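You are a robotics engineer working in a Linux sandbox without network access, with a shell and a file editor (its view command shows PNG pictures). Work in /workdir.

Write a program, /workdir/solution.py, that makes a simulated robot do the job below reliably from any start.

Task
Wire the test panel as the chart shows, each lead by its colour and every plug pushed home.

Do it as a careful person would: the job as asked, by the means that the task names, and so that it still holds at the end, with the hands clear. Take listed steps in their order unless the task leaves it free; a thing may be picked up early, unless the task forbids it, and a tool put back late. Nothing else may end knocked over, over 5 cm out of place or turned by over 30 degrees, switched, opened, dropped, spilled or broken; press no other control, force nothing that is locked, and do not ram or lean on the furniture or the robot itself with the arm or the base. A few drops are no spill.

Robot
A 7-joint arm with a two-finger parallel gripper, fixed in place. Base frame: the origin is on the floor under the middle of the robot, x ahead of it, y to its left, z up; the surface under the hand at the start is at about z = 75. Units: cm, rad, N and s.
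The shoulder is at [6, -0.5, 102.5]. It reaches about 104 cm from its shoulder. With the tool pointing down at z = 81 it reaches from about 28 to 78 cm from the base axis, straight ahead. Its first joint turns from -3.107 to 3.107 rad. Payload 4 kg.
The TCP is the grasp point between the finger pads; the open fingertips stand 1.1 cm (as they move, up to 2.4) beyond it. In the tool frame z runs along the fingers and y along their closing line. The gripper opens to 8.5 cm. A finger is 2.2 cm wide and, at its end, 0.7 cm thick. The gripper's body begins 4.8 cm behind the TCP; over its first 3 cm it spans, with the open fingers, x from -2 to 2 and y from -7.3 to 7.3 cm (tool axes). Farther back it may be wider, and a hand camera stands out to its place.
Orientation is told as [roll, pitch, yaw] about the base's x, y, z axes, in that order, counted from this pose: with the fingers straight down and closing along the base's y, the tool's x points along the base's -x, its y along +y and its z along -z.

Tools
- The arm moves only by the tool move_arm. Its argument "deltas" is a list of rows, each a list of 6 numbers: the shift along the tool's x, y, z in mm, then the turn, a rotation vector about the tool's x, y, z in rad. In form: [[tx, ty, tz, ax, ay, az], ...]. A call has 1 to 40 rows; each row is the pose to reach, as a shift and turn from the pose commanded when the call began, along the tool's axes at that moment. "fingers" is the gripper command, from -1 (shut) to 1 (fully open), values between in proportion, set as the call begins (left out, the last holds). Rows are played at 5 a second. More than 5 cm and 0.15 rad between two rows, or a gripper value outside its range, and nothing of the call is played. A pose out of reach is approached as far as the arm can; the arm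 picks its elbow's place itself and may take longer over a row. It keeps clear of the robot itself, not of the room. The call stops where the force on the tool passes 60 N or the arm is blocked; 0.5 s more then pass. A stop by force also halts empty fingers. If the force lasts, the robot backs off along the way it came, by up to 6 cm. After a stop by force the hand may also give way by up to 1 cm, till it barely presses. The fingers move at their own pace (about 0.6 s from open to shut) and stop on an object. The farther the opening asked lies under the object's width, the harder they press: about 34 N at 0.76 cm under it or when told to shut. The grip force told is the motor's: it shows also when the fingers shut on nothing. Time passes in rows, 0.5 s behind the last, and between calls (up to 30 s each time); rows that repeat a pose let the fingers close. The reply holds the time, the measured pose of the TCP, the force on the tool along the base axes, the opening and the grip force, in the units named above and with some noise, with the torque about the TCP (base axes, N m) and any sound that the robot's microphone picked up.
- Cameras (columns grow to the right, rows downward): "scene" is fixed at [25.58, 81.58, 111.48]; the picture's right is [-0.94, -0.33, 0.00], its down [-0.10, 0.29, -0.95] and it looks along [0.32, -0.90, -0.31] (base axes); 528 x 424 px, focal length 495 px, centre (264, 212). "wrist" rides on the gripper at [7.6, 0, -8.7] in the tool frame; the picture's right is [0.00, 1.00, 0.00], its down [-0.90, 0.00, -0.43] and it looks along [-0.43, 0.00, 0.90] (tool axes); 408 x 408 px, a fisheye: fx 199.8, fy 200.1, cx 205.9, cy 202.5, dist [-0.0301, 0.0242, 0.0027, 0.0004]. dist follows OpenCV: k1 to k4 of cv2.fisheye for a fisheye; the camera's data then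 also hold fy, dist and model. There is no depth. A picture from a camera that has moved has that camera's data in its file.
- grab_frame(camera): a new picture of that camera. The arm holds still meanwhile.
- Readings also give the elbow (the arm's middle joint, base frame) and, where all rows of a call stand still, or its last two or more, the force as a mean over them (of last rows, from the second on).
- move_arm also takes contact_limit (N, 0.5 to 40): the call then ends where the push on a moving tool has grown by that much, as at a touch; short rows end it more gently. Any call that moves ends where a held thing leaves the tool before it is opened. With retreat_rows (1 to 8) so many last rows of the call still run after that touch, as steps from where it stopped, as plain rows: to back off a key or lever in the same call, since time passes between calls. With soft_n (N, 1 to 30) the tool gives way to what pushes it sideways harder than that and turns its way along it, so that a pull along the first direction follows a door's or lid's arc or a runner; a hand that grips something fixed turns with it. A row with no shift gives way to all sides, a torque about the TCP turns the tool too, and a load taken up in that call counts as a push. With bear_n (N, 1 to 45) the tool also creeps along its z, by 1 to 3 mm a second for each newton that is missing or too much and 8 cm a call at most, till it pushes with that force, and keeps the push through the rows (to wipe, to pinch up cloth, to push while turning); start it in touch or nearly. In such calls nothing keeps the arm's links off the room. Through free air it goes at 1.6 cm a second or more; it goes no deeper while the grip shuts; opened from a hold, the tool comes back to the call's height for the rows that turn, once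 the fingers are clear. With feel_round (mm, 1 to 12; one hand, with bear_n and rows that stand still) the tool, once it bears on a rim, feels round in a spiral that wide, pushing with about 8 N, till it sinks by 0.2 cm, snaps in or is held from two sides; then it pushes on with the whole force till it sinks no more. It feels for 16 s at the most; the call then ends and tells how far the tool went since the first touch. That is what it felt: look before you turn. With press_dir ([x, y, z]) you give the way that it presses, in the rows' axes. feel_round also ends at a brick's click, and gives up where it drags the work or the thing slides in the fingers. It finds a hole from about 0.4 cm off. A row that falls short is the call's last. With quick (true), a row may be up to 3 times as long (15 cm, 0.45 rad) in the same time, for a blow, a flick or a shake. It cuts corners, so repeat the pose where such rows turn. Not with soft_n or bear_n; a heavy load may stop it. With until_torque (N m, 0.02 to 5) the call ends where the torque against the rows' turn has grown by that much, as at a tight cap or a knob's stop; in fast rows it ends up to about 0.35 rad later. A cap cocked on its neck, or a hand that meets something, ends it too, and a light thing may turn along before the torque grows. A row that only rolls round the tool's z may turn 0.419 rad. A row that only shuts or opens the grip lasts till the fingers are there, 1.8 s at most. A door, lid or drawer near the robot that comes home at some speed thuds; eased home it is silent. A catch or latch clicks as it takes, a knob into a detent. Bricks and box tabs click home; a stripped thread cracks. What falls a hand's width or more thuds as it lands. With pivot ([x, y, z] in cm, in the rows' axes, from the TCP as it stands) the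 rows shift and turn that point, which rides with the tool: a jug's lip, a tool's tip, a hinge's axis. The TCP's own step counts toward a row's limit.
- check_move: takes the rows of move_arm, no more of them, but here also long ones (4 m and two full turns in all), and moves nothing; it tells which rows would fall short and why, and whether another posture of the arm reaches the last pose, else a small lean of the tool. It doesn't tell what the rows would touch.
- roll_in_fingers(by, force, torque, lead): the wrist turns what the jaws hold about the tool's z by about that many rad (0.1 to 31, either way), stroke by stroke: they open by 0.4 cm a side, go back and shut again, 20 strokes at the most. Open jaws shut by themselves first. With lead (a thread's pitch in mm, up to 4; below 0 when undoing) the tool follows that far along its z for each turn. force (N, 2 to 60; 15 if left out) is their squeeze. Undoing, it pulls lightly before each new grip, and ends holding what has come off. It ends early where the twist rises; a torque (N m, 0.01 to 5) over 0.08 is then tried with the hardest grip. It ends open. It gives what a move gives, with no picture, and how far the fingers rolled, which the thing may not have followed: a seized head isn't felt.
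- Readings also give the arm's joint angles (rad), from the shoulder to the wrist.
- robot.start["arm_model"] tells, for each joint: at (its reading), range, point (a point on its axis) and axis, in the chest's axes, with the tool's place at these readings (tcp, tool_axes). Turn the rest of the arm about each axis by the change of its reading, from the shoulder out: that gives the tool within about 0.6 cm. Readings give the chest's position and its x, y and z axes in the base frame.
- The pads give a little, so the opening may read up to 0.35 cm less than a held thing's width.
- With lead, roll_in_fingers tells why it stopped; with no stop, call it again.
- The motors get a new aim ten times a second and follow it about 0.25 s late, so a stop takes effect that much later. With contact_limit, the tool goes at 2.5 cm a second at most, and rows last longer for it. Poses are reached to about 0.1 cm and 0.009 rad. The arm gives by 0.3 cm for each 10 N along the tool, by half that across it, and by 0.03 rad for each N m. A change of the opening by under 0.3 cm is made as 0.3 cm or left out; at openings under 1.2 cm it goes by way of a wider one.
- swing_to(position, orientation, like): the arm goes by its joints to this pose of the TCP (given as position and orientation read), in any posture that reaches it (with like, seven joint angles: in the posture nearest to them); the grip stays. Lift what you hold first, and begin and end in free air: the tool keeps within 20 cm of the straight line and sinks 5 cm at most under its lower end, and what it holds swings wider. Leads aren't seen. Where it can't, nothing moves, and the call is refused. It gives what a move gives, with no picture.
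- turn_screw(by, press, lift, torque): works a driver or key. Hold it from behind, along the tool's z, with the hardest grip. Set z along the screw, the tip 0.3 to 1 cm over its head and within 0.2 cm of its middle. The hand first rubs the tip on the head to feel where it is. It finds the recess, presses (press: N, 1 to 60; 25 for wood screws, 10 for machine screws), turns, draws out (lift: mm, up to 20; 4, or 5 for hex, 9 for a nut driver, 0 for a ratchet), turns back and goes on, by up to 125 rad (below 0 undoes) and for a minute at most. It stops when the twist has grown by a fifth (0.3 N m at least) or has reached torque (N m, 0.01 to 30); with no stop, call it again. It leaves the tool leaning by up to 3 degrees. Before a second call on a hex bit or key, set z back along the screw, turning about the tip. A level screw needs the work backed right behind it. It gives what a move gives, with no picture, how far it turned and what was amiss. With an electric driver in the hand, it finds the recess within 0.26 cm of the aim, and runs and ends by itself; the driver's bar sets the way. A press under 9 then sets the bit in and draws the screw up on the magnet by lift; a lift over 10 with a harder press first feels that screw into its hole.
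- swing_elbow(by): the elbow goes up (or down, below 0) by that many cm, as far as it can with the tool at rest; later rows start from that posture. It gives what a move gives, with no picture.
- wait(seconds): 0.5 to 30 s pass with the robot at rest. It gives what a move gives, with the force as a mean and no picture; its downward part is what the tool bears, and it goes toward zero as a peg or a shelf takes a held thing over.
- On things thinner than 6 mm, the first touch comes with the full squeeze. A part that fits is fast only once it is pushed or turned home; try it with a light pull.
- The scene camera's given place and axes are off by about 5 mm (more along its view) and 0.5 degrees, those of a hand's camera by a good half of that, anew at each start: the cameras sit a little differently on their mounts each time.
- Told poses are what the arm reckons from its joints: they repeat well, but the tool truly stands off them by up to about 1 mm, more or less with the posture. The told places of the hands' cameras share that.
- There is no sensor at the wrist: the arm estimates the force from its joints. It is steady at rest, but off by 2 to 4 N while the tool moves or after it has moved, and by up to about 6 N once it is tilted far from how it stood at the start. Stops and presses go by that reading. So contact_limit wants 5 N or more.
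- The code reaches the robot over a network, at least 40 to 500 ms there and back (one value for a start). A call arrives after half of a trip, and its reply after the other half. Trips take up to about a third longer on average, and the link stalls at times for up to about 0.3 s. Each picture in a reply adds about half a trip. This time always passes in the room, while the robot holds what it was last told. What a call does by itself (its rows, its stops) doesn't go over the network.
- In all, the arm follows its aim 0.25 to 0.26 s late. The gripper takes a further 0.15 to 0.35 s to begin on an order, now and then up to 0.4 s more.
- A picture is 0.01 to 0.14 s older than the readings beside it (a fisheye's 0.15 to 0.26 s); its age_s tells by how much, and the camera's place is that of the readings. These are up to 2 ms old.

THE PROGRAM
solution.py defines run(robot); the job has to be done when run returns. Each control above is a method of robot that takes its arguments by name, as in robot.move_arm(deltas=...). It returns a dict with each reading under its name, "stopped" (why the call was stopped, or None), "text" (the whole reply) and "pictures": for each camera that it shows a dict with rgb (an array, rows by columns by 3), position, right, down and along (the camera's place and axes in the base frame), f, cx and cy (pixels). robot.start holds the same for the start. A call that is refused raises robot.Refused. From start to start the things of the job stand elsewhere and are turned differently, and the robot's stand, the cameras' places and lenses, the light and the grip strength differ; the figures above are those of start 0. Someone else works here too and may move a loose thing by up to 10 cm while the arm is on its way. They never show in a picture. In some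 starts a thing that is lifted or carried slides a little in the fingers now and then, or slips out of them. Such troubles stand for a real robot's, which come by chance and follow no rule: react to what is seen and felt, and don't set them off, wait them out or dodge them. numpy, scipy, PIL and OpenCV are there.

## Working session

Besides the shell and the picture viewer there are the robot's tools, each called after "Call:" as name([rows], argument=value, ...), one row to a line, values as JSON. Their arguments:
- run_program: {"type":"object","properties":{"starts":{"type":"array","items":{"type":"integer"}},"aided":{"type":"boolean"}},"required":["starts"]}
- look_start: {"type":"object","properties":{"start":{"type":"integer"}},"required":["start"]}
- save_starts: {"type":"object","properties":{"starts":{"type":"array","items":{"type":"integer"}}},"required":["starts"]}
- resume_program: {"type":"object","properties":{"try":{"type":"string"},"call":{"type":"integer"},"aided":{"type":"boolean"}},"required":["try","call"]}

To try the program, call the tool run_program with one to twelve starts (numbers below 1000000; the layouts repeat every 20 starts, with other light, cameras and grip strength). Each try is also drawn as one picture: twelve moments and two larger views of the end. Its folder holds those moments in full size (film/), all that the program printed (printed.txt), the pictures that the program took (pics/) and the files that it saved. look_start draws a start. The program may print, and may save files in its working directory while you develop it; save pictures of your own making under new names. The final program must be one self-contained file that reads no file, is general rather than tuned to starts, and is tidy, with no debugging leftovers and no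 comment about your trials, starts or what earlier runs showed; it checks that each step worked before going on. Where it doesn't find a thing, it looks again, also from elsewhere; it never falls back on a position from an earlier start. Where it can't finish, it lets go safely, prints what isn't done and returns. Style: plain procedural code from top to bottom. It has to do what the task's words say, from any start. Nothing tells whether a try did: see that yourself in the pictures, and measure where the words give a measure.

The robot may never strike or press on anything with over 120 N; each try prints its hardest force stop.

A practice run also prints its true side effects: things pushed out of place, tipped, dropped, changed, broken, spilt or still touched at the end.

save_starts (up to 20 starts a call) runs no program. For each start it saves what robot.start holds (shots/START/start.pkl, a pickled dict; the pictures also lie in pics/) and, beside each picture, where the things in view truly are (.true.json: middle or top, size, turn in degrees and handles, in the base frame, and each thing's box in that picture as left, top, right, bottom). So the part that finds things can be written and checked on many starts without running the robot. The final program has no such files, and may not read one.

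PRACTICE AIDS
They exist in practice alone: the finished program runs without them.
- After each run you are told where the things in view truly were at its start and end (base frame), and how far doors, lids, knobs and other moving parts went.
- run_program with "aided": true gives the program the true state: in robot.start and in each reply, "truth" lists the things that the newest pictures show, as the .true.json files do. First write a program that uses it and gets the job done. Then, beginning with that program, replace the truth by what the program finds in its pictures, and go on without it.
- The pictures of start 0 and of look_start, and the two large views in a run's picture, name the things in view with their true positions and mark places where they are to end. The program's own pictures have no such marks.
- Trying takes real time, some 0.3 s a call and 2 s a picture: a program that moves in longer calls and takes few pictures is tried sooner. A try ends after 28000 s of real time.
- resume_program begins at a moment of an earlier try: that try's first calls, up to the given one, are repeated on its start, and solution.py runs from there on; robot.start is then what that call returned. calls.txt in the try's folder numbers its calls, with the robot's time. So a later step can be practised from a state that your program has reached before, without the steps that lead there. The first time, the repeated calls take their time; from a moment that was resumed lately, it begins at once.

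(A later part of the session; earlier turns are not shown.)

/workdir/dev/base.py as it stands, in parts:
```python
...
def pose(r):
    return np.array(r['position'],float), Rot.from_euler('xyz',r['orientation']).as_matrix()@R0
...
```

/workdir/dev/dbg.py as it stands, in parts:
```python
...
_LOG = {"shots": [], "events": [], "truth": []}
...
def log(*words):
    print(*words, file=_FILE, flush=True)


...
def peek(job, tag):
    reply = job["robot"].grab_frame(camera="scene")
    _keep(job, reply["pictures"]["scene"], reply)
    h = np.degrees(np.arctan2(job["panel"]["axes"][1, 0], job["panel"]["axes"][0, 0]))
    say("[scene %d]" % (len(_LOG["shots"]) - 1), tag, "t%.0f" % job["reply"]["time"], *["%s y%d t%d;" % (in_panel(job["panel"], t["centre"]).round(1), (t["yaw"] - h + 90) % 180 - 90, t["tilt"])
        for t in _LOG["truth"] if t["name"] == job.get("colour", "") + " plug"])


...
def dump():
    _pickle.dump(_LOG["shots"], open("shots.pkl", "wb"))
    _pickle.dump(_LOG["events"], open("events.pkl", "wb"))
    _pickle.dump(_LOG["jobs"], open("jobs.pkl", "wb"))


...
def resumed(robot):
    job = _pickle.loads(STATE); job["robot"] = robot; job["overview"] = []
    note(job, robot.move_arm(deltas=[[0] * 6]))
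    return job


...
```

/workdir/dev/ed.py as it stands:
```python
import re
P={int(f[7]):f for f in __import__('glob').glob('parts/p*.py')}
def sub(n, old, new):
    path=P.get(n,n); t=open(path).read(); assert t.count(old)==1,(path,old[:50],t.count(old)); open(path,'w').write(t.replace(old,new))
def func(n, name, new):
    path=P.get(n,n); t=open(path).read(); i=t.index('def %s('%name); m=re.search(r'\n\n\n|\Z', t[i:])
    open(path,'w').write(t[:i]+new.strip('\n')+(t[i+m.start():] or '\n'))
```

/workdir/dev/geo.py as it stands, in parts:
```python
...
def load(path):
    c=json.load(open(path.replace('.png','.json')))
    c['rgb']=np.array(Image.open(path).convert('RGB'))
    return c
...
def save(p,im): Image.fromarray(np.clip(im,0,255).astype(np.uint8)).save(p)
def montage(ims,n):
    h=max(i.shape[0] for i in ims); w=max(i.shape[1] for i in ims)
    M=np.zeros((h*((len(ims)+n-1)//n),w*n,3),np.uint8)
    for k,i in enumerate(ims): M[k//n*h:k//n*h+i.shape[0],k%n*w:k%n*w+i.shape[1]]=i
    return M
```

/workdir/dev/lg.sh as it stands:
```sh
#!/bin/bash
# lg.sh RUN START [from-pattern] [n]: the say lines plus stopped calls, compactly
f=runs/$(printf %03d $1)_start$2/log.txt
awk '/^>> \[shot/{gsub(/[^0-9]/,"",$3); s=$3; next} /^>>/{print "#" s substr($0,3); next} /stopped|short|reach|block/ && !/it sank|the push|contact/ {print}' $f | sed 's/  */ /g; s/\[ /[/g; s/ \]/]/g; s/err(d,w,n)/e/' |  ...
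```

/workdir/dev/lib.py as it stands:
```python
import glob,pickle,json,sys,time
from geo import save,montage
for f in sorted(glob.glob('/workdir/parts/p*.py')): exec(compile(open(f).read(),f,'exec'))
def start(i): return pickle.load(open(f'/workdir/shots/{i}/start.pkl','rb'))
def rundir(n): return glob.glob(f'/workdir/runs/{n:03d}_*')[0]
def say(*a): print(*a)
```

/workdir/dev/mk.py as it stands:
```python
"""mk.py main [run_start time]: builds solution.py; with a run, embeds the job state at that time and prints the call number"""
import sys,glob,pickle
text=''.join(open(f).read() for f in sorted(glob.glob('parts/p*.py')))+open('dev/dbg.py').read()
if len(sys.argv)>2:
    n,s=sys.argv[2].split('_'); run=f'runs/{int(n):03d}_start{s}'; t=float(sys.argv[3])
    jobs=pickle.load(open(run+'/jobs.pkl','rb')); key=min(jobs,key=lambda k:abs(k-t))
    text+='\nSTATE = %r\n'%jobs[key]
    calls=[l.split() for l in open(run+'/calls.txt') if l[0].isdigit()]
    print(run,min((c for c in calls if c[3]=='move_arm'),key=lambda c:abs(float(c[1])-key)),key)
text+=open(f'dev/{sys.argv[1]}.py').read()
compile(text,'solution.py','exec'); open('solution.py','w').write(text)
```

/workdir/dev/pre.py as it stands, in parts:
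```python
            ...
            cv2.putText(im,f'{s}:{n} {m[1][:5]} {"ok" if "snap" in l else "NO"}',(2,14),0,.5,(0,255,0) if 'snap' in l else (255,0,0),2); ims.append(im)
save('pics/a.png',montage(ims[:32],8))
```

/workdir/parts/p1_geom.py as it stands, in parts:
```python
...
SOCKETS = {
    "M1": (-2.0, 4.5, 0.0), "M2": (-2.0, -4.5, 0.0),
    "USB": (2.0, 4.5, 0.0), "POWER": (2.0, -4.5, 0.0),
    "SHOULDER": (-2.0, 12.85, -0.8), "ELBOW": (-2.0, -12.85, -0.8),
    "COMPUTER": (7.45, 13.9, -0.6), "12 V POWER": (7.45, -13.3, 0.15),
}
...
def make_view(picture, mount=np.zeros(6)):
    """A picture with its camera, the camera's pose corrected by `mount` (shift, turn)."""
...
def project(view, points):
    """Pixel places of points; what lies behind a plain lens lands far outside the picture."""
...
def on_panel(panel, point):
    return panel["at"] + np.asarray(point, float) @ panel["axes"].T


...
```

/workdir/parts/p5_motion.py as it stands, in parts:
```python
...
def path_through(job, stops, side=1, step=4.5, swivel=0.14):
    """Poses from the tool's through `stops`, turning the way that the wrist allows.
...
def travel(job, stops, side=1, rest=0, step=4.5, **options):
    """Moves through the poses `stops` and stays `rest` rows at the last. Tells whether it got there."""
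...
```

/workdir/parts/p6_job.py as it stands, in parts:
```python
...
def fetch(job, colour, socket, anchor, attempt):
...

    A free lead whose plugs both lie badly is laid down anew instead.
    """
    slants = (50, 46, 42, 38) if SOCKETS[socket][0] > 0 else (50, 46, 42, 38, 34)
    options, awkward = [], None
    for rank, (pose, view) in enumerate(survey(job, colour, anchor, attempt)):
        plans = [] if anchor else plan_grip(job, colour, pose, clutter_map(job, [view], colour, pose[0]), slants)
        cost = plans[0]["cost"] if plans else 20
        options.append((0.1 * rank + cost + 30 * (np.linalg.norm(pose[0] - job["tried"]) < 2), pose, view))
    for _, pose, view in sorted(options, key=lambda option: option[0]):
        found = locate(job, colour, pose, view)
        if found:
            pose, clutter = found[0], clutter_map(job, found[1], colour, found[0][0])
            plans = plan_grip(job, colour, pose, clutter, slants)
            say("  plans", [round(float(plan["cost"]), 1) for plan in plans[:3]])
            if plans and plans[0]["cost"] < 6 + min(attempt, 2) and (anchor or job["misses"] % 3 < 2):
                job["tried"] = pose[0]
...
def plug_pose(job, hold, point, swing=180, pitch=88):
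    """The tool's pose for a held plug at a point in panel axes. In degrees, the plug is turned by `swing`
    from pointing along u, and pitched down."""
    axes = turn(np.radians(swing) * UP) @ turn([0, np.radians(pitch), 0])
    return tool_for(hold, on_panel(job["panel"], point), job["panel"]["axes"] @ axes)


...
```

```bash
cd /workdir && cut -c1-110 runs/024_start15/log.txt; python3 - <<'E'
import sys; sys.path.insert(0,'dev')
from ed import *
sub(6,'np.linalg.norm(pose[0] - job["tried"]) < 2)','np.linalg.norm(pose[0] - job["tried"]) < 3.5)')
E
cat > dev/sm.py <<'E'
"""sm.py RUN starts: one token per attempt. Shot number, a/b = first/second plug, then what happened"""
import sys,re
for s in sys.argv[2:]:
    t=open(f'runs/{int(sys.argv[1]):03d}_start{s}/log.txt').read(); parts=t.split('>> ===== '); out=[]; col=None; shot=0
    for k,p in enumerate(parts[1:]):
        sh=re.findall(r'>> \[(?:shot|scene) (\d+)',parts[k]); shot=int(sh[-1]) if sh else shot
        p,_,chk=p.partition('>> shares')
        c=p.split()[0]; w=[]
        if c!=col: out.append('\n  '+c[:3].upper()+':'); col=c
        f=re.findall(r'faces \[(.*?)\] rpy \[(.*?)\]',p); two="['" in p.split('\n')[0]
        if 'regrip' in p: w.append('PULL'+('' if 'trail' in p else 'x'+re.search(r'regrip \D+(?:\d\D+ )?(\d\.\d+)',p)[1]))
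        elif not f: w.append('nospot')
        elif two: a=[float(x) for x in f[-1][1].split()] or [0,90,0]; w.append('(%d,%d)r%dp%dh%d'%(*[round(float(x)) for x in f[-1][0].split()[:2]],a[0],a[1],a[2]%360))
        pl=re.search(r'  plan ([\d.]+) open \S+ slant (\d+)',p); cf=re.search(r'confirm (\S+) (\S+)',p); g=re.search(r'gripped (\S+)',p)
        if f and 'plans' not in p: w.append('nofit')
        elif f and not pl: w.append('noreach' if '>>   reach' in p else 'noplan')
        elif pl:
            if int(pl[2])<30 or float(pl[1])>2: w.append(('s' if int(pl[2])<30 else 'd')+('%.0f'%float(pl[1]) if float(pl[1])>2 else ''))
            if not cf: w.append('nohop')
            elif not g: w.append('moved')
            elif 'held' not in p: w.append('badgrip'+g[1])
        tr=re.search(r'trail \((\S+), \S+, (\S+)\)',p)
        if tr and c!='red': w.append('T%s/%s'%(tr[1],tr[2]))
        n=len(re.findall(r'>>   push ',p))
        if re.search(r' in t\d',p): w.append('IN'+('2' if n>1 else ''))
        elif n: w.append('FAIL%d'%n)
        elif 'lay down' in p and not (pl and int(pl[2])<30): w.append('LOST' if 'lay down None' in p else 'NOWAY')
        for x in re.findall(r'limit at (\d+) N',p+chk): w.append('F'+x)
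        d=re.search(r'doubtful (\{.*?\})',chk)
        if d: w.append('DOUBT'+d[1])
        if 'Traceback' in p+chk: w.append('CRASH')
        if w==['IN'] : out.append('ok;')
        else: out.append(f'#{shot}'+('b' if two else 'a')+' '+'-'.join(w)+';')
    print(s,' '.join(out))
E
python3 dev/mk.py main3
```

```text
   t49.8 [-12.66 -28.28  -2.02] [0.01 0.87 1.98] F [0.0, -0.6, 1.7] w 4.16 q [ 0.62  1.21  0.99  1.91 -0.55  0
   t51.3 [-12.66 -28.28  -2.02] [0.01 0.87 1.98] F [-0.1, -0.6, 1.6] w 3.77 q [ 0.62  1.21  0.99  1.91 -0.55  
   t52.9 [-12.66 -28.28  -2.02] [0.01 0.87 1.98] F [-0.2, -0.5, 1.7] w 3.36 q [ 0.62  1.21  0.99  1.91 -0.55  
   t54.4 [-12.66 -28.29  -2.02] [0.01 0.87 1.98] F [0.0, -0.7, 1.6] w 2.95 q [ 0.62  1.21  0.99  1.91 -0.55  0
   t56.0 [-12.67 -28.29  -2.01] [0.01 0.87 1.98] F [-0.3, -0.9, 2.1] w 2.56 q [ 0.62  1.21  0.99  1.91 -0.55  
   t57.5 [-12.68 -28.29  -2.  ] [0.01 0.87 1.98] F [-0.2, -0.8, 2.0] w 2.16 q [ 0.62  1.21  0.99  1.91 -0.55  
   t58.8 [-12.69 -28.29  -1.98] [0.01 0.87 1.98] F [-0.3, -0.6, 2.0] w 1.83 q [ 0.62  1.21  0.99  1.91 -0.55  
   t61.0 [-12.7  -28.27  -1.96] [0.01 0.87 1.98] F [-0.3, -0.3, 1.9] w 0.56 q [ 0.62  1.21  0.99  1.91 -0.55  
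>> [shot 0]
```

Call:
run_program(starts=[1,4,6,7,12,14,15,2,5,9], aided=true)

```text
start 1: the program ran to its end; ended at 970 s after 407 calls; force stops 0; side effects: none; picture: runs/025_start1/film.png
truly, at the start (base frame, cm): blue lead middle [43.1, 6.0, 75.4]; blue plug middle [48.4, 19.8, 75.6], turned -21.0 degrees; blue plug middle [37.5, -7.8, 75.6], turned -25.0 degrees; yellow lead middle [52.9, 35.2, 75.4]; yellow plug middle [47.7, 49.2, 75.6], turned 20.0 degrees; yellow plug middle [57.9, 21.3, 75.6], turned 20.0 degrees; white lead middle [61.8, 8.7, 75.3]; white plug middle [62.6, 23.3, 75.4], turned -3.0 degrees; white plug middle [61.2, -5.9, 75.4], turned -3.0 degrees; red lead middle [51.8, 26.6, 75.3]; red plug middle [53.4, 41.2, 75.5], turned -6.0 degrees; red plug middle [50.1, 12.0, 75.5], turned -9.0 degrees
truly, at the end (base frame, cm): blue lead middle [70.3, 23.6, 83.0]; blue plug middle [69.6, 21.3, 80.7], turned 90.0 degrees; blue plug middle [69.5, 29.7, 79.9], turned 90.0 degrees; yellow lead middle [72.6, 6.3, 83.4]; yellow plug middle [69.6, 3.9, 79.9], turned 90.0 degrees; yellow plug middle [69.6, 12.3, 80.7], turned 90.0 degrees; white lead middle [77.4, 25.7, 84.8]; white plug middle [79.1, 30.7, 80.2], turned -90.0 degrees; white plug middle [73.6, 21.3, 80.9], turned -91.0 degrees; red lead middle [79.3, 9.7, 85.7]; red plug middle [79.1, 3.4, 80.8], turned 180.0 degrees; red plug middle [73.6, 12.3, 80.8], turned -91.0 degrees; wiring chart middle [94.3, 17.7, 88.3], turned -89.0 degrees
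variant 1 missing [] {'snap'}

start 4: the program ran to its end; ended at 899 s after 366 calls; force stops 0; side effects: none; picture: runs/025_start4/film.png
truly, at the start (base frame, cm): blue lead middle [40.5, 0.6, 75.4]; blue plug middle [45.6, 14.5, 75.6], turned -28.0 degrees; blue plug middle [37.0, -13.8, 75.6], turned -14.0 degrees; yellow lead middle [44.9, 17.4, 75.3]; yellow plug middle [47.7, 31.9, 75.6], turned -11.0 degrees; yellow plug middle [41.9, 2.8, 75.6], turned -12.0 degrees; white lead middle [53.8, -7.7, 75.3]; white plug middle [54.6, 6.9, 75.4], turned -3.0 degrees; white plug middle [53.1, -22.3, 75.4], turned -3.0 degrees; red lead middle [57.5, 24.4, 75.3]; red plug middle [57.0, 39.0, 75.5], turned 2.0 degrees; red plug middle [57.9, 9.7, 75.5], turned 2.0 degrees
truly, at the end (base frame, cm): blue lead middle [65.8, 14.0, 83.7]; blue plug middle [64.6, 19.7, 79.9], turned -90.0 degrees; blue plug middle [64.6, 11.3, 80.7], turned -90.0 degrees; yellow lead middle [67.6, -3.7, 83.1]; yellow plug middle [64.6, 2.3, 80.7], turned -90.0 degrees; yellow plug middle [64.6, -6.1, 79.9], turned -90.0 degrees; white lead middle [73.9, 13.7, 84.3]; white plug middle [68.6, 11.2, 81.0], turned 90.0 degrees; white plug middle [74.1, 20.7, 80.2], turned 90.0 degrees; red lead middle [71.7, -0.6, 83.7]; red plug middle [68.6, 2.3, 80.8], turned 91.0 degrees; red plug middle [74.0, -6.6, 80.9], turned 90.0 degrees; wiring chart middle [89.3, 8.1, 88.3], turned -89.0 degrees
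variant 1 missing [] {'snap'}

start 6: the program ran to its end; ended at 1580 s after 623 calls; force stops 0; side effects: none; picture: runs/025_start6/film.png
truly, at the start (base frame, cm): blue lead middle [15.7, -37.0, 75.4]; blue plug middle [29.3, -31.1, 75.6], turned -66.0 degrees; blue plug middle [2.2, -43.2, 75.6], turned -66.0 degrees; yellow lead middle [40.7, -45.9, 75.4]; yellow plug middle [55.5, -45.6, 75.6], turned -89.0 degrees; yellow plug middle [25.9, -46.1, 75.6], turned -89.0 degrees; white lead middle [2.7, -50.8, 75.3]; white plug middle [17.3, -52.4, 75.4], turned -96.0 degrees; white plug middle [-11.9, -49.4, 75.4], turned -96.0 degrees; red lead middle [37.4, -40.7, 75.3]; red plug middle [52.1, -41.0, 75.5], turned -91.0 degrees; red plug middle [22.8, -40.3, 75.5], turned -91.0 degrees
truly, at the end (base frame, cm): blue lead middle [35.7, -63.8, 82.7]; blue plug middle [39.7, -59.7, 79.9], turned -180.0 degrees; blue plug middle [31.3, -59.6, 80.7], turned 180.0 degrees; yellow lead middle [12.7, -57.8, 80.0]; yellow plug middle [15.7, -46.3, 75.9], turned 72.0 degrees; yellow plug middle [13.9, -59.6, 79.9], turned -180.0 degrees; white lead middle [34.3, -67.0, 83.6]; white plug middle [40.7, -69.1, 80.3], turned 179.0 degrees; white plug middle [31.2, -63.6, 80.9], turned 178.0 degrees; red lead middle [19.7, -69.2, 85.5]; red plug middle [13.4, -69.0, 80.8], turned 90.0 degrees; red plug middle [22.3, -63.6, 80.8], turned 178.0 degrees; wiring chart middle [30.5, -84.4, 88.3], turned 178.0 degrees; hub cap middle [71.3, -63.3, 75.8], turned 0.0 degrees; bearing bridge middle [79.7, -55.8, 75.7], turned 177.0 degrees
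variant 1 missing ['M2'] {'snap'}

start 7: the program ran to its end; ended at 1341 s after 489 calls; force stops 0; side effects: none; picture: runs/025_start7/film.png
truly, at the start (base frame, cm): blue lead middle [40.1, -2.2, 75.4]; blue plug middle [43.7, 12.2, 75.6], turned -14.0 degrees; blue plug middle [36.7, -16.6, 75.6], turned -14.0 degrees; yellow lead middle [51.6, 18.2, 75.4]; yellow plug middle [52.0, 33.1, 75.6], turned -2.0 degrees; yellow plug middle [51.1, 3.4, 75.6], turned -2.0 degrees; white lead middle [57.2, -6.5, 75.3]; white plug middle [55.5, 8.1, 75.4], turned 7.0 degrees; white plug middle [59.0, -21.0, 75.4], turned 7.0 degrees; red lead middle [58.1, 32.7, 75.3]; red plug middle [57.5, 47.3, 75.5], turned 2.0 degrees; red plug middle [58.5, 18.0, 75.5], turned 2.0 degrees
truly, at the end (base frame, cm): blue lead middle [68.2, 20.3, 84.6]; blue plug middle [64.6, 16.2, 80.7], turned 90.0 degrees; blue plug middle [64.5, 24.7, 79.9], turned 90.0 degrees; yellow lead middle [62.7, -1.5, 79.9]; yellow plug middle [64.6, -1.1, 79.9], turned 90.0 degrees; yellow plug middle [54.1, 3.0, 76.0], turned 11.0 degrees; white lead middle [74.1, 19.2, 84.7]; white plug middle [74.1, 25.7, 80.2], turned -90.0 degrees; white plug middle [68.6, 16.2, 80.9], turned -90.0 degrees; red lead middle [71.8, 4.4, 83.6]; red plug middle [68.6, 7.2, 80.8], turned 90.0 degrees; red plug middle [74.1, -1.6, 80.8], turned 89.0 degrees; wiring chart middle [88.9, 3.0, 88.3], turned -93.0 degrees
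variant 0 missing ['M2'] {'snap'}

start 12: the program ran to its end; ended at 1245 s after 554 calls; force stops 0; side effects: none; picture: runs/025_start12/film.png
truly, at the start (base frame, cm): blue lead middle [46.5, -6.2, 75.4]; blue plug middle [49.2, 8.4, 75.6], turned -10.0 degrees; blue plug middle [44.0, -20.8, 75.6], turned -10.0 degrees; yellow lead middle [45.3, 33.0, 75.4]; yellow plug middle [42.0, 47.5, 75.6], turned 13.0 degrees; yellow plug middle [48.6, 18.6, 75.6], turned 13.0 degrees; white lead middle [52.6, -5.3, 75.3]; white plug middle [52.7, 9.3, 75.4], turned 0.0 degrees; white plug middle [52.6, -20.0, 75.4], turned 0.0 degrees; red lead middle [53.2, 33.1, 75.3]; red plug middle [53.4, 47.8, 75.5], turned -1.0 degrees; red plug middle [52.8, 18.4, 75.5], turned -1.0 degrees; output flange middle [52.3, 64.3, 77.6], turned -80.0 degrees
truly, at the end (base frame, cm): blue lead middle [65.4, 23.6, 82.8]; blue plug middle [64.6, 21.3, 80.7], turned 89.0 degrees; blue plug middle [64.6, 29.7, 79.9], turned 90.0 degrees; yellow lead middle [61.9, 2.3, 79.9]; yellow plug middle [50.6, 6.3, 75.7], turned -133.0 degrees; yellow plug middle [64.6, 3.9, 79.9], turned -90.0 degrees; white lead middle [71.5, 24.4, 83.1]; white plug middle [68.5, 21.3, 80.9], turned 90.0 degrees; white plug middle [74.1, 30.7, 80.3], turned 90.0 degrees; red lead middle [71.8, 9.5, 83.6]; red plug middle [68.6, 12.3, 80.8], turned 90.0 degrees; red plug middle [74.1, 3.4, 80.8], turned 90.0 degrees; wiring chart middle [89.9, 14.8, 88.3], turned -92.0 degrees
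variant 0 missing ['M2'] {'snap'}

start 14: the program ran to its end; ended at 793 s after 336 calls; force stops 0; side effects: none; picture: runs/025_start14/film.png
truly, at the start (base frame, cm): blue lead middle [45.9, 8.3, 75.4]; blue plug middle [44.4, 23.1, 75.6], turned 6.0 degrees; blue plug middle [47.5, -6.4, 75.6], turned 6.0 degrees; yellow lead middle [55.5, 43.0, 75.4]; yellow plug middle [59.9, 57.2, 75.6], turned -17.0 degrees; yellow plug middle [50.9, 28.8, 75.6], turned -17.0 degrees; white lead middle [57.6, 6.9, 75.3]; white plug middle [55.7, 21.4, 75.4], turned 8.0 degrees; white plug middle [59.7, -7.6, 75.4], turned 8.0 degrees; red lead middle [50.3, 46.4, 75.3]; red plug middle [55.3, 60.2, 75.5], turned -20.0 degrees; red plug middle [45.1, 32.7, 75.5], turned -20.0 degrees
truly, at the end (base frame, cm): blue lead middle [67.7, 35.5, 84.1]; blue plug middle [64.6, 39.7, 79.8], turned -91.0 degrees; blue plug middle [64.6, 31.3, 80.7], turned -90.0 degrees; yellow lead middle [67.6, 16.3, 83.0]; yellow plug middle [64.6, 22.3, 80.7], turned -90.0 degrees; yellow plug middle [64.6, 13.9, 79.9], turned -90.0 degrees; white lead middle [73.9, 33.9, 84.7]; white plug middle [68.6, 31.2, 80.9], turned 89.0 degrees; white plug middle [74.1, 40.7, 80.3], turned 90.0 degrees; red lead middle [71.8, 19.4, 83.6]; red plug middle [68.6, 22.3, 80.8], turned 89.0 degrees; red plug middle [74.1, 13.4, 80.8], turned 90.0 degrees; wiring chart middle [90.0, 24.5, 88.3], turned -91.0 degrees
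variant 1 missing [] {'snap'}

start 15: the program ran to its end; ended at 1263 s after 536 calls; force stops 0; side effects: none; picture: runs/025_start15/film.png
truly, at the start (base frame, cm): blue lead middle [57.5, -19.8, 75.4]; blue plug middle [57.2, -4.9, 75.6], turned 2.0 degrees; blue plug middle [58.1, -34.6, 75.6], turned 2.0 degrees; yellow lead middle [54.4, 26.7, 75.4]; yellow plug middle [54.6, 41.5, 75.6], turned -1.0 degrees; yellow plug middle [54.2, 11.9, 75.6], turned -1.0 degrees; white lead middle [60.1, -8.4, 75.3]; white plug middle [61.3, 6.2, 75.4], turned -5.0 degrees; white plug middle [59.6, -23.1, 75.4], turned 0.0 degrees; red lead middle [51.6, 19.0, 75.3]; red plug middle [51.5, 33.7, 75.5], turned 0.0 degrees; red plug middle [51.6, 4.3, 75.5], turned 0.0 degrees
truly, at the end (base frame, cm): blue lead middle [72.6, 15.4, 84.2]; blue plug middle [69.6, 19.7, 79.8], turned -91.0 degrees; blue plug middle [69.5, 11.3, 80.7], turned -90.0 degrees; yellow lead middle [72.8, -3.7, 84.0]; yellow plug middle [69.6, -6.1, 79.8], turned 90.0 degrees; yellow plug middle [69.6, 2.3, 80.6], turned 90.0 degrees; white lead middle [76.8, 14.3, 83.6]; white plug middle [73.6, 11.3, 80.9], turned 89.0 degrees; white plug middle [79.2, 20.7, 80.3], turned 90.0 degrees; red lead middle [67.5, 0.5, 79.6]; red plug middle [62.0, 3.1, 75.8], turned 91.0 degrees; red plug middle [73.6, 2.3, 80.8], turned -91.0 degrees; wiring chart middle [94.9, 10.6, 88.3], turned -91.0 degrees
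variant 1 missing ['12 V POWER'] {'snap'}

start 2: the program ran to its end; ended at 740 s after 336 calls; force stops 0; side effects: none; picture: runs/025_start2/film.png
truly, at the start (base frame, cm): blue lead middle [46.3, -6.4, 75.4]; blue plug middle [46.3, 8.5, 75.6], turned 0.0 degrees; blue plug middle [46.5, -21.2, 75.6], turned 0.0 degrees; yellow lead middle [42.6, 27.2, 75.4]; yellow plug middle [48.8, 40.7, 75.6], turned -25.0 degrees; yellow plug middle [36.2, 13.7, 75.6], turned -25.0 degrees; white lead middle [57.5, -8.3, 75.3]; white plug middle [58.4, 6.3, 75.4], turned -3.0 degrees; white plug middle [56.6, -23.0, 75.4], turned -4.0 degrees; red lead middle [56.9, 27.2, 75.3]; red plug middle [59.4, 41.6, 75.5], turned -10.0 degrees; red plug middle [54.2, 12.7, 75.5], turned -10.0 degrees
truly, at the end (base frame, cm): blue lead middle [65.8, 19.0, 83.8]; blue plug middle [64.6, 16.3, 80.7], turned 90.0 degrees; blue plug middle [64.6, 24.7, 79.9], turned 89.0 degrees; yellow lead middle [67.7, 1.3, 83.2]; yellow plug middle [64.6, 7.2, 80.7], turned -89.0 degrees; yellow plug middle [64.6, -1.2, 79.9], turned -90.0 degrees; white lead middle [71.9, 19.4, 83.5]; white plug middle [74.1, 25.7, 80.3], turned -91.0 degrees; white plug middle [68.6, 16.3, 80.9], turned -91.0 degrees; red lead middle [74.3, 4.7, 85.6]; red plug middle [74.1, -1.7, 80.8], turned 180.0 degrees; red plug middle [68.6, 7.2, 80.8], turned -90.0 degrees; wiring chart middle [89.9, 12.7, 88.3], turned -91.0 degrees
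variant 1 missing [] {'snap'}

start 5: the program ran to its end; ended at 687 s after 307 calls; force stops 0; side effects: none; picture: runs/025_start5/film.png
truly, at the start (base frame, cm): blue lead middle [10.1, -48.5, 75.5]; blue plug middle [24.0, -44.1, 75.6], turned -80.0 degrees; blue plug middle [-2.9, -55.6, 75.6], turned -58.0 degrees; yellow lead middle [46.8, -52.6, 75.4]; yellow plug middle [61.6, -52.9, 75.6], turned -91.0 degrees; yellow plug middle [31.9, -52.2, 75.6], turned -91.0 degrees; white lead middle [10.2, -49.0, 75.3]; white plug middle [24.5, -52.0, 75.4], turned -98.0 degrees; white plug middle [-4.4, -47.1, 75.4], turned -90.0 degrees; red lead middle [45.9, -43.5, 75.3]; red plug middle [59.4, -49.2, 75.5], turned -113.0 degrees; red plug middle [32.4, -37.7, 75.5], turned -113.0 degrees
truly, at the end (base frame, cm): blue lead middle [33.9, -60.7, 83.8]; blue plug middle [31.3, -59.6, 80.7], turned -1.0 degrees; blue plug middle [39.6, -59.6, 79.9], turned -1.0 degrees; yellow lead middle [16.2, -62.8, 84.5]; yellow plug middle [13.9, -59.6, 79.9], turned 0.0 degrees; yellow plug middle [22.2, -59.6, 80.6], turned 0.0 degrees; white lead middle [34.1, -69.1, 84.8]; white plug middle [40.7, -69.1, 80.2], turned 179.0 degrees; white plug middle [31.3, -63.6, 80.8], turned 179.0 degrees; red lead middle [20.2, -65.1, 84.4]; red plug middle [13.3, -69.0, 80.9], turned 0.0 degrees; red plug middle [22.3, -63.6, 80.8], turned 179.0 degrees; wiring chart middle [28.8, -84.4, 88.3], turned 177.0 degrees
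variant 0 missing [] {'snap'}

start 9: the program ran to its end; ended at 1454 s after 615 calls; force stops 0; side effects: none; picture: runs/025_start9/film.png
truly, at the start (base frame, cm): blue lead middle [39.3, 1.8, 75.4]; blue plug middle [43.3, 16.1, 75.6], turned -15.0 degrees; blue plug middle [35.5, -12.5, 75.6], turned -15.0 degrees; yellow lead middle [47.6, 27.7, 75.4]; yellow plug middle [46.0, 42.4, 75.6], turned 6.0 degrees; yellow plug middle [49.3, 13.0, 75.6], turned 9.0 degrees; white lead middle [45.7, 6.5, 75.3]; white plug middle [49.9, 20.5, 75.4], turned -16.0 degrees; white plug middle [41.7, -7.6, 75.4], turned -16.0 degrees; red lead middle [55.6, 37.5, 75.3]; red plug middle [54.7, 52.2, 75.5], turned 3.0 degrees; red plug middle [56.4, 22.9, 75.5], turned 3.0 degrees
truly, at the end (base frame, cm): blue lead middle [64.9, 22.8, 84.7]; blue plug middle [64.6, 29.7, 79.9], turned -91.0 degrees; blue plug middle [64.6, 21.3, 80.7], turned -90.0 degrees; yellow lead middle [67.3, 6.7, 82.8]; yellow plug middle [64.6, 3.9, 79.9], turned 90.0 degrees; yellow plug middle [64.6, 12.3, 80.6], turned 91.0 degrees; white lead middle [64.1, 15.6, 81.2]; white plug middle [68.6, 21.3, 80.8], turned 89.0 degrees; white plug middle [55.5, 13.7, 76.8], turned -53.0 degrees; red lead middle [71.8, 9.4, 83.7]; red plug middle [68.6, 12.3, 80.8], turned 90.0 degrees; red plug middle [74.0, 3.4, 80.9], turned 90.0 degrees; wiring chart middle [88.4, 25.8, 88.3], turned -91.0 degrees
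variant 0 missing ['COMPUTER'] {'snap'}
```

```bash
cd /workdir; python3 dev/sm.py 25 1 4 6 7 12 14 15 2 5 9
```

```text
1 
  WHI: #5a d4-T13/0.0-FAIL2; #15a T-3/-2.0-IN; #24b (-14,8)r-43p5h197-noplan; #27b PULL-T22/0.3-IN; #30b (-13,14)r94p17h173-noplan; #33b PULL-T5/2.5-IN; #36b (-14,12)r-21p20h171-FAIL2; #44b (-14,8)r2p20h218-IN; 
  RED: ok; #60b (-14,0)r-1p12h155-IN; 
  BLU: #67a T13/0.0-IN; #76b (-14,10)r106p3h179-noplan; #79b PULL-T-3/-2.0-IN; #82b (-17,2)r0p11h182-IN; 
  YEL: #89a T13/0.0-IN; #98b (-17,-10)r0p11h172-IN;
4 
  WHI: #5a T13/0.0-IN; #14b (-13,8)r-6p15h180-IN; 
  RED: ok; #30b (-14,2)r0p22h170-IN; 
  BLU: #37a T13/0.0-IN; #46b (-17,7)r0p11h170-IN; 
  YEL: #53a T13/0.0-IN; #62b (-16,-9)r89p5h153-noplan; #65b PULL-T-3/-2.0-IN; #68b (-17,-16)r90p6h170-noplan; #71b PULL-T22/0.3-IN; #74b (-16,-7)r90p6h148-noplan; #77b PULL-T5/2.5-IN; #80b (-16,-10)r91p6h158-noplan; #83b PULL-T30/0.0-IN2; #87b (-15,-6)r1p12h160-IN;
6 
  WHI: #5a T13/0.0-IN; #14b (-14,8)r-7p19h165-FAIL2; #22b (-16,6)r0p30h190-FAIL2; #32b (-16,5)r8p32h199-IN; 
  RED: ok; #50b (-14,-1)r-6p13h157-d4-IN; 
  BLU: #57a T13/0.0-IN; #66b (-17,8)r-10p12h172-FAIL2; #74b (-19,7)r0p27h188-IN; 
  YEL: #81a T13/0.0-IN; #89b (-16,-9)r89p3h153-noplan; #92b PULL-T-3/-2.0-IN; #95b (-16,-17)r88p6h172-noplan; #98b PULL-T22/0.3-IN; #101b (-16,-8)r89p6h150-noplan; #104b PULL-T5/2.5-IN; #107b (-16,-10)r90p5h162-noplan; #110b PULL-T30/0.0-IN2; #114b (-14,-6)r88p8h138-noplan; #117b PULL-T3/-1.0-IN; #120b (-15,-14)r90p11h170-noplan; #123b PULL-T13/1.5-IN; #126b (-15,-10)r91p9h158-noplan; #129b PULL-T22/0.3-IN; #132b (-14,-8)r86p10h149-noplan; #135b PULL-T-3/-2.0-IN; #138b (-16,-17)r90p9h176-noplan; #141b PULL-T13/0.0-IN; #144b (-15,-11)r90p9h161-noplan-DOUBT{'COMPUTER'};
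7 
  WHI: #5a T22/0.3-IN; #14b (-12,12)r0p7h158-d3-IN; 
  RED: ok; #29b (-14,2)r-2p20h169-IN; 
  BLU: #36a T22/0.3-IN; #45b (-14,12)r-21p1h165-d5-IN; 
  YEL: #52a T22/0.3-FAIL2; #61a T-3/-2.0-IN; #70b (-13,-14)r60p11h114-noplan; #72b PULL-T13/0.0-IN; #75b (-13,-10)r45p6h104-noplan; #77b PULL-T5/2.5-IN; #80b (-13,-9)r47p6h105-noplan; #82b PULL-T30/0.0-IN; #85b (-11,-7)r42p8h87-noplan; #87b PULL-T3/-1.0-IN; #90b (-13,-12)r50p11h111-noplan; #92b PULL-T13/1.5-IN; #95b (-12,-9)r45p6h99-noplan; #97b PULL-T22/0.3-IN; #100b (-12,-8)r42p5h96-noplan; #102b PULL-T-3/-2.0-IN; #105b (-13,-15)r49p8h121-noplan; #107b PULL-T13/0.0-IN; #110b (-12,-10)r47p7h101-noplan; #112b PULL-T5/2.5-IN;
12 
  WHI: #5a T22/0.3-LOST; #13a d3-T-3/-2.0-IN; #22b (-14,0)r0p24h189-IN; 
  RED: ok; #37b (-14,0)r-2p21h173-IN; 
  BLU: #44a T22/0.3-IN; #53b (-14,11)r90p0h175-noplan; #56b PULL-T-3/-2.0-IN; #59b (-18,4)r2p11h190-IN; 
  YEL: #66a T22/0.3-FAIL2; #75a T-3/-2.0-IN; #84b (-17,-16)r91p5h166-noplan; #87b PULL-T13/0.0-IN; #90b (-16,-11)r90p1h158-noplan; #93b PULL-T5/2.5-IN; #96b (-16,-11)r91p1h160-noplan; #99b PULL-T30/0.0-IN; #102b (-13,-6)r49p3h136-noplan; #105b PULL-T3/-1.0-IN; #108b (-16,-13)r90p1h163-noplan; #111b PULL-T13/1.5-IN; #114b (-16,-9)r90p1h156-noplan; #117b PULL-T22/0.3-IN; #120b (-14,-8)r76p1h142-noplan; #123b PULL-T-3/-2.0-IN; #126b (-17,-17)r90p9h168-noplan; #129b PULL-T13/0.0-IN; #132b (-16,-11)r90p1h157-noplan; #135b PULL-T5/2.5-IN;
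14 
  WHI: #5a T13/0.0-IN; #14b (-13,9)r-1p19h168-IN; 
  RED: ok; #29b (-14,3)r0p21h173-IN; 
  BLU: #36a T13/0.0-IN; #45b (-17,8)r-11p12h171-IN; 
  YEL: #52a T13/0.0-IN; #60b (-16,-7)r75p4h155-noplan; #63b PULL-T-3/-2.0-IN; #66b (-16,-16)r90p9h171-noplan; #69b PULL-T22/0.3-IN2; #73b (-15,-7)r82p8h153-noplan; #76b PULL-T5/2.5-IN2; #80b (-16,-10)r1p12h177-IN;
15 
  WHI: #5a d3-T13/0.0-LOST; #13a T-3/-2.0-IN; #22b (-14,2)r-1p24h184-FAIL2; #30b (-15,5)r0p11h188-IN; 
  RED: ok; #46b (-14,0)r78p11h159-NOWAY; #52b (-9,-15)r9p39h276-noplan; #54b PULL-IN; #57b (-9,-8)r16p26h246-noplan; #59b PULL-IN; #62b (-10,-4)r7p-6h223-noplan; #64b PULL-IN; #67b (-10,-4)r12p28h239-d3-FAIL2; #74b (-13,-5)r3p0h137-nofit; #76b (-13,-5)r1p-3h138-nofit; #79b PULL-IN; #82b (-10,-3)r-5p32h126-nofit; #84b (-9,-3)r-6p6h141-nofit; #86b (-10,-3)r-5p35h121-nofit; #88b PULL-IN; #91b (-11,-8)r7p1h184-noplan; #94b PULL-IN; #97b (-10,-4)r8p-2h145-nofit; #100b (-10,-4)r9p-4h145-nofit; 
  BLU: #103a T13/0.0-IN; #112b (-16,8)r-7p11h174-IN; 
  YEL: #119a T13/0.0-IN; #128b (-17,-9)r0p11h170-IN;
2 
  WHI: #5a T13/0.0-IN; #14b (-13,8)r-2p26h165-IN; 
  RED: ok; #29b (-13,0)r-2p14h156-IN; 
  BLU: #36a T13/0.0-IN; #45b (-13,11)r91p0h176-noplan; #48b PULL-T-3/-2.0-IN; #51b (-17,3)r-1p11h182-IN; 
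  YEL: #58a T13/0.0-IN; #67b (-16,-9)r63p6h158-noplan; #70b PULL-T-3/-2.0-IN; #73b (-16,-16)r91p9h172-noplan; #76b PULL-T22/0.3-IN2; #80b (-16,-8)r0p12h168-IN;
5 
  WHI: #5a T22/0.3-IN; #14b (-12,10)r-2p11h169-IN; 
  RED: ok; #30b (-15,2)r2p21h186-IN; 
  BLU: #37a T22/0.3-IN; #46b (-14,10)r110p2h174-noplan; #49b PULL-T-3/-2.0-IN; #52b (-17,2)r0p11h181-IN; 
  YEL: #59a T22/0.3-IN; #67b (-8,-6)r82p40h192-noplan; #70b PULL-T-3/-2.0-IN; #73b (-15,-13)r1p14h192-IN;
9 
  WHI: #5a T22/0.3-FAIL2; #15a s; #24a T-3/-2.0-IN; #33b (-13,1)r77p15h100-noplan; #35b PULL-T13/0.0-IN; #38b (-12,6)r110p8h259-noplan; #40b PULL-T5/2.5-IN; #43b (-12,7)r106p8h262-noplan; #45b PULL-T30/0.0-IN; #48b (-12,10)r70p4h72-noplan; #50b PULL-T3/-1.0-IN; #53b (-14,4)r68p4h128-noplan; #55b PULL-T13/1.5-IN; #58b (-14,7)r66p3h101-noplan; #60b PULL-T22/0.3-IN; #63b (-12,9)r63p-1h88-noplan; #65b PULL-T-3/-2.0-IN; #68b (-14,4)r76p14h102-noplan; #70b PULL-T13/0.0-IN; #73b (-13,6)r60p9h117-noplan; 
  RED: ok; #83b (-14,2)r0p14h171-IN; 
  BLU: #90a T22/0.3-LOST; #98a d3-T-3/-2.0-FAIL2; #107a s2; #116a d2-T13/0.0-IN; #125b (-16,8)r-38p15h166-d3-IN; 
  YEL: #132a T22/0.3-IN; #141b (-14,-2)r88p1h150-noplan; #144b PULL-T-3/-2.0-IN; #147b (-19,-13)r2p8h189-IN;
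```

```bash
cd /workdir && W=120 dev/lg.sh 25 4 | grep -E "scene" | tail -14; python3 - <<'E'
import pickle,cv2,numpy as np,sys
sys.path.insert(0,'dev')
from geo import *
sh=pickle.load(open('runs/025_start4/shots.pkl','rb'))
idx=[44,46,60,62,63,66,68,69]
ims=[]
for i in idx:
    im=sh[i]['rgb']
    if im.shape[1]>408: im=(255*(im[8:416,60:468]/255)**0.7).astype(np.uint8)
    im=im.copy(); cv2.putText(im,str(i),(2,14),0,.5,(255,255,0)); ims.append(im)
save('pics/a.png',montage(ims,4))
E
```

```text
#43 [scene 44] hang t358 [-20.7 8.2 -1.5] y65 t1; [-26.9 10.3 22.4] y80 t70;
#45 [scene 46] M1 in t378 [-16.7 7.1 -3.7] y79 t80; [-2. 4.6 1.2] y89 t0;
#52 [scene 53] SHOULDER in t437 [-2. 13. 0.4] y89 t0; [-2. 4.6 1.2] y89 t0;
#59 [scene 60] hang t488 [-21. -8.6 -1.8] y66 t2; [-27. -7. 22.3] y81 t70;
#61 [scene 62] ELBOW in t509 [-16.4 -9. -3.7] y-27 t86; [-2.2 -12.8 0.3] y89 t0;
#65 [scene 66] hang t560 [-22.9 -16.3 -1.4] y72 t2; [-27. -16. 22.5] y-87 t70;
#67 [scene 68] ELBOW in t580 [-16.9 -16.2 -3.7] y-10 t86; [-2.2 -12.8 0.4] y89 t1;
#71 [scene 72] hang t634 [-23.2 -4.7 -1.5] y57 t3; [-27.1 -2.4 22.4] y77 t70;
#73 [scene 74] ELBOW in t654 [-15.6 -7.1 -3.7] y-31 t85; [-2.2 -12.8 0.4] y89 t1;
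#77 [scene 78] hang t706 [-22.8 -9. -1.3] y68 t1; [-26.9 -8.1 22.6] y89 t71;
#79 [scene 80] ELBOW in t726 [-16.4 -9.5 -3.7] y-21 t85; [-2.2 -12.8 0.4] y89 t1;
#83 [scene 84] hang t780 [-23.3 -0.6 -1.3] y53 t2; [-27. 1.8 22.5] y75 t70;
#86 [scene 87] ELBOW in t825 [-15.5 -6.1 -3.7] y69 t80; [-2.2 -12.8 0.4] y89 t1;
#93 [scene 94] M2 in t885 [-2.1 -4.4 1.2] y89 t1; [-2.2 -12.8 0.4] y89 t1;
```

View /workdir/pics/a.png

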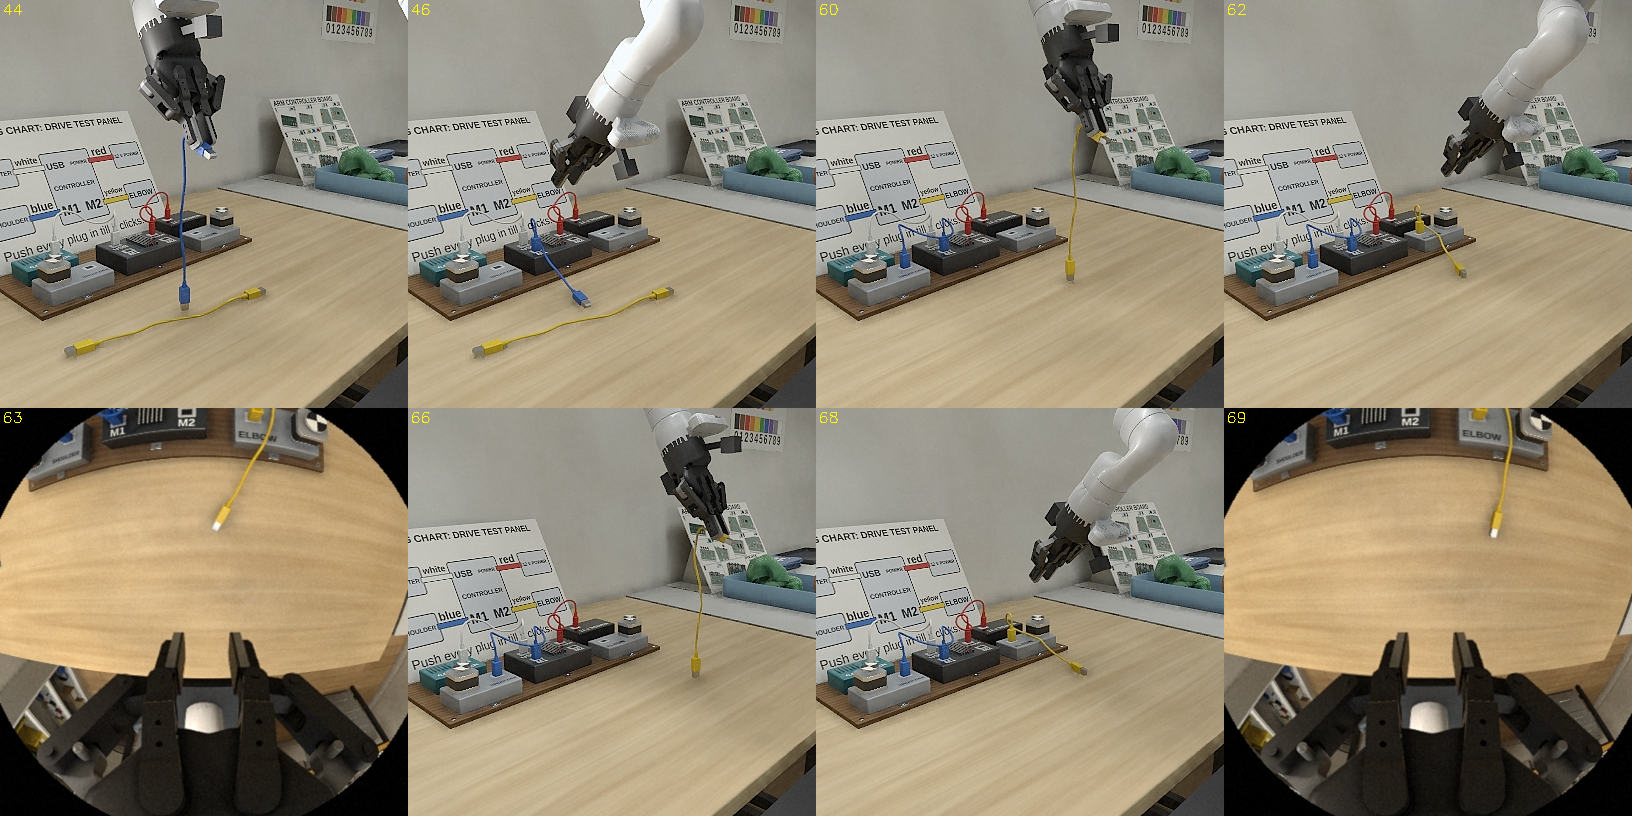

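```bash
cd /workdir && cat > dev/m_a.py <<'E'


def run(robot):
    job = resumed(robot)
    hold = job["hold"]; socket = "ELBOW"
    (u, v, w), (bearing, swing, aside) = SOCKETS[socket], (13, 172, 0)

    def stop(ahead, height, pitch):
        return plug_pose(job, hold, [ahead, v + aside + (u - ahead) * np.tan(np.radians(bearing)), height], swing, pitch)
    stops = [stop(-24, 16, 25), stop(-17, 8, 40), stop(u - 6, 5, 75), stop(u, w + 4.5, 85), plug_pose(job, hold, [u, v, w + 2.4]), plug_pose(job, hold, [u, v, w + 1.4])]
    poses = path_through(job, stops, 1, 1.5)
    for k in range(0, len(poses), 3):
        travel(job, poses[k:k + 3], step=1.6)
        peek(job, "x")
    log([t for t in _LOG["truth"] if t["name"] == "yellow plug"])
    dump()
E
python3 dev/mk.py m_a 25_4 488
```

```text
runs/025_start4 ['209', '487.6', 's', 'move_arm'] 487.6
```

Call:
resume_program(try="runs/025_start4", call=209, aided=true)

```text
start 4: the program ran to its end; ended at 508 s after 19 calls; force stops 0; side effects: yellow drive lead b is still touched; picture: runs/026_start4/film.png
truly, at the start (base frame, cm): blue lead middle [40.5, 0.6, 75.4]; blue plug middle [45.6, 14.5, 75.6], turned -28.0 degrees; blue plug middle [37.0, -13.8, 75.6], turned -14.0 degrees; yellow lead middle [44.9, 17.4, 75.3]; yellow plug middle [47.7, 31.9, 75.6], turned -11.0 degrees; yellow plug middle [41.9, 2.8, 75.6], turned -12.0 degrees; white lead middle [53.8, -7.7, 75.3]; white plug middle [54.6, 6.9, 75.4], turned -3.0 degrees; white plug middle [53.1, -22.3, 75.4], turned -3.0 degrees; red lead middle [57.5, 24.4, 75.3]; red plug middle [57.0, 39.0, 75.5], turned 2.0 degrees; red plug middle [57.9, 9.7, 75.5], turned 2.0 degrees
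truly, at the end (base frame, cm): blue lead middle [65.8, 14.1, 83.8]; blue plug middle [64.6, 19.7, 79.9], turned -90.0 degrees; blue plug middle [64.6, 11.3, 80.7], turned -90.0 degrees; yellow lead middle [61.8, -6.3, 80.1]; yellow plug middle [49.5, -3.2, 76.0], turned -107.0 degrees; yellow plug middle [64.7, -6.3, 81.2], turned -90.0 degrees; white lead middle [73.9, 13.7, 84.3]; white plug middle [68.6, 11.2, 81.0], turned 90.0 degrees; white plug middle [74.1, 20.7, 80.2], turned 90.0 degrees; red lead middle [71.7, -0.6, 83.7]; red plug middle [68.6, 2.3, 80.8], turned 91.0 degrees; red plug middle [74.0, -6.6, 80.9], turned 90.0 degrees; wiring chart middle [89.3, 8.1, 88.3], turned -89.0 degrees
```

```bash
cd /workdir && grep -E "scene|name" runs/026_start4/log.txt | cut -c1-420; python3 - <<'E'
import pickle,cv2,numpy as np,sys
sys.path.insert(0,'dev')
from lib import *
sh=pickle.load(open('runs/026_start4/shots.pkl','rb'))
ims=[]
for i in range(1,len(sh)):
    v=make_view(sh[i]); c=project(v,on_panel(sh[i]['panel'],[-10,-11,2])).astype(int)
    im=(255*(sh[i]['rgb'][c[1]-50:c[1]+50,c[0]-65:c[0]+65]/255)**0.7).astype(np.uint8)
    ims.append(cv2.resize(im,None,fx=3,fy=3,interpolation=cv2.INTER_CUBIC))
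save('pics/a.png',montage(ims,4))
E
```

```text
>> [scene 0] x t493 [-19.6  -9.5  -2.5] y66 t40; [-24.6  -7.6  18.8] y81 t68;
>> [scene 1] x t495 [-18.9  -9.8  -3.2] y66 t65; [-22.1  -8.1  15.5] y80 t64;
>> [scene 2] x t497 [-18.7  -9.9  -3.7] y66 t80; [-19.2  -8.7  12.1] y81 t57;
>> [scene 3] x t499 [-18.6 -10.   -3.9] y66 t90; [-16.2  -9.5   8.8] y81 t51;
>> [scene 4] x t500 [-18.5 -10.   -3.9] y68 t90; [-12.  -10.4   7.4] y81 t33;
>> [scene 5] x t502 [-18.3  -9.9  -3.9] y74 t90; [ -7.9 -11.6   5.9] y80 t17;
>> [scene 6] x t504 [-17.1 -10.2  -3.9] y77 t89; [ -3.5 -12.5   5.2] y81 t8;
>> [scene 7] x t506 [-17.2  -9.9  -3.6] y74 t87; [ -2.2 -12.9   2.6] y88 t3;
>> [scene 8] x t508 [-17.2  -9.8  -3.5] y72 t88; [ -2.1 -13.    1.7] y89 t3;
[{'name': 'yellow plug', 'centre': [49.5, -3.2, 76.0], 'size': [1.5, 1.2, 4.9], 'yaw': -107.0, 'tilt': 88, 'foot_top_z': [74.9, 77.0]}, {'name': 'yellow plug', 'centre': [64.7, -6.3, 81.2], 'size': [1.5, 1.2, 4.9], 'yaw': -90.0, 'tilt': 3, 'foot_top_z': [78.7, 83.7]}]
```

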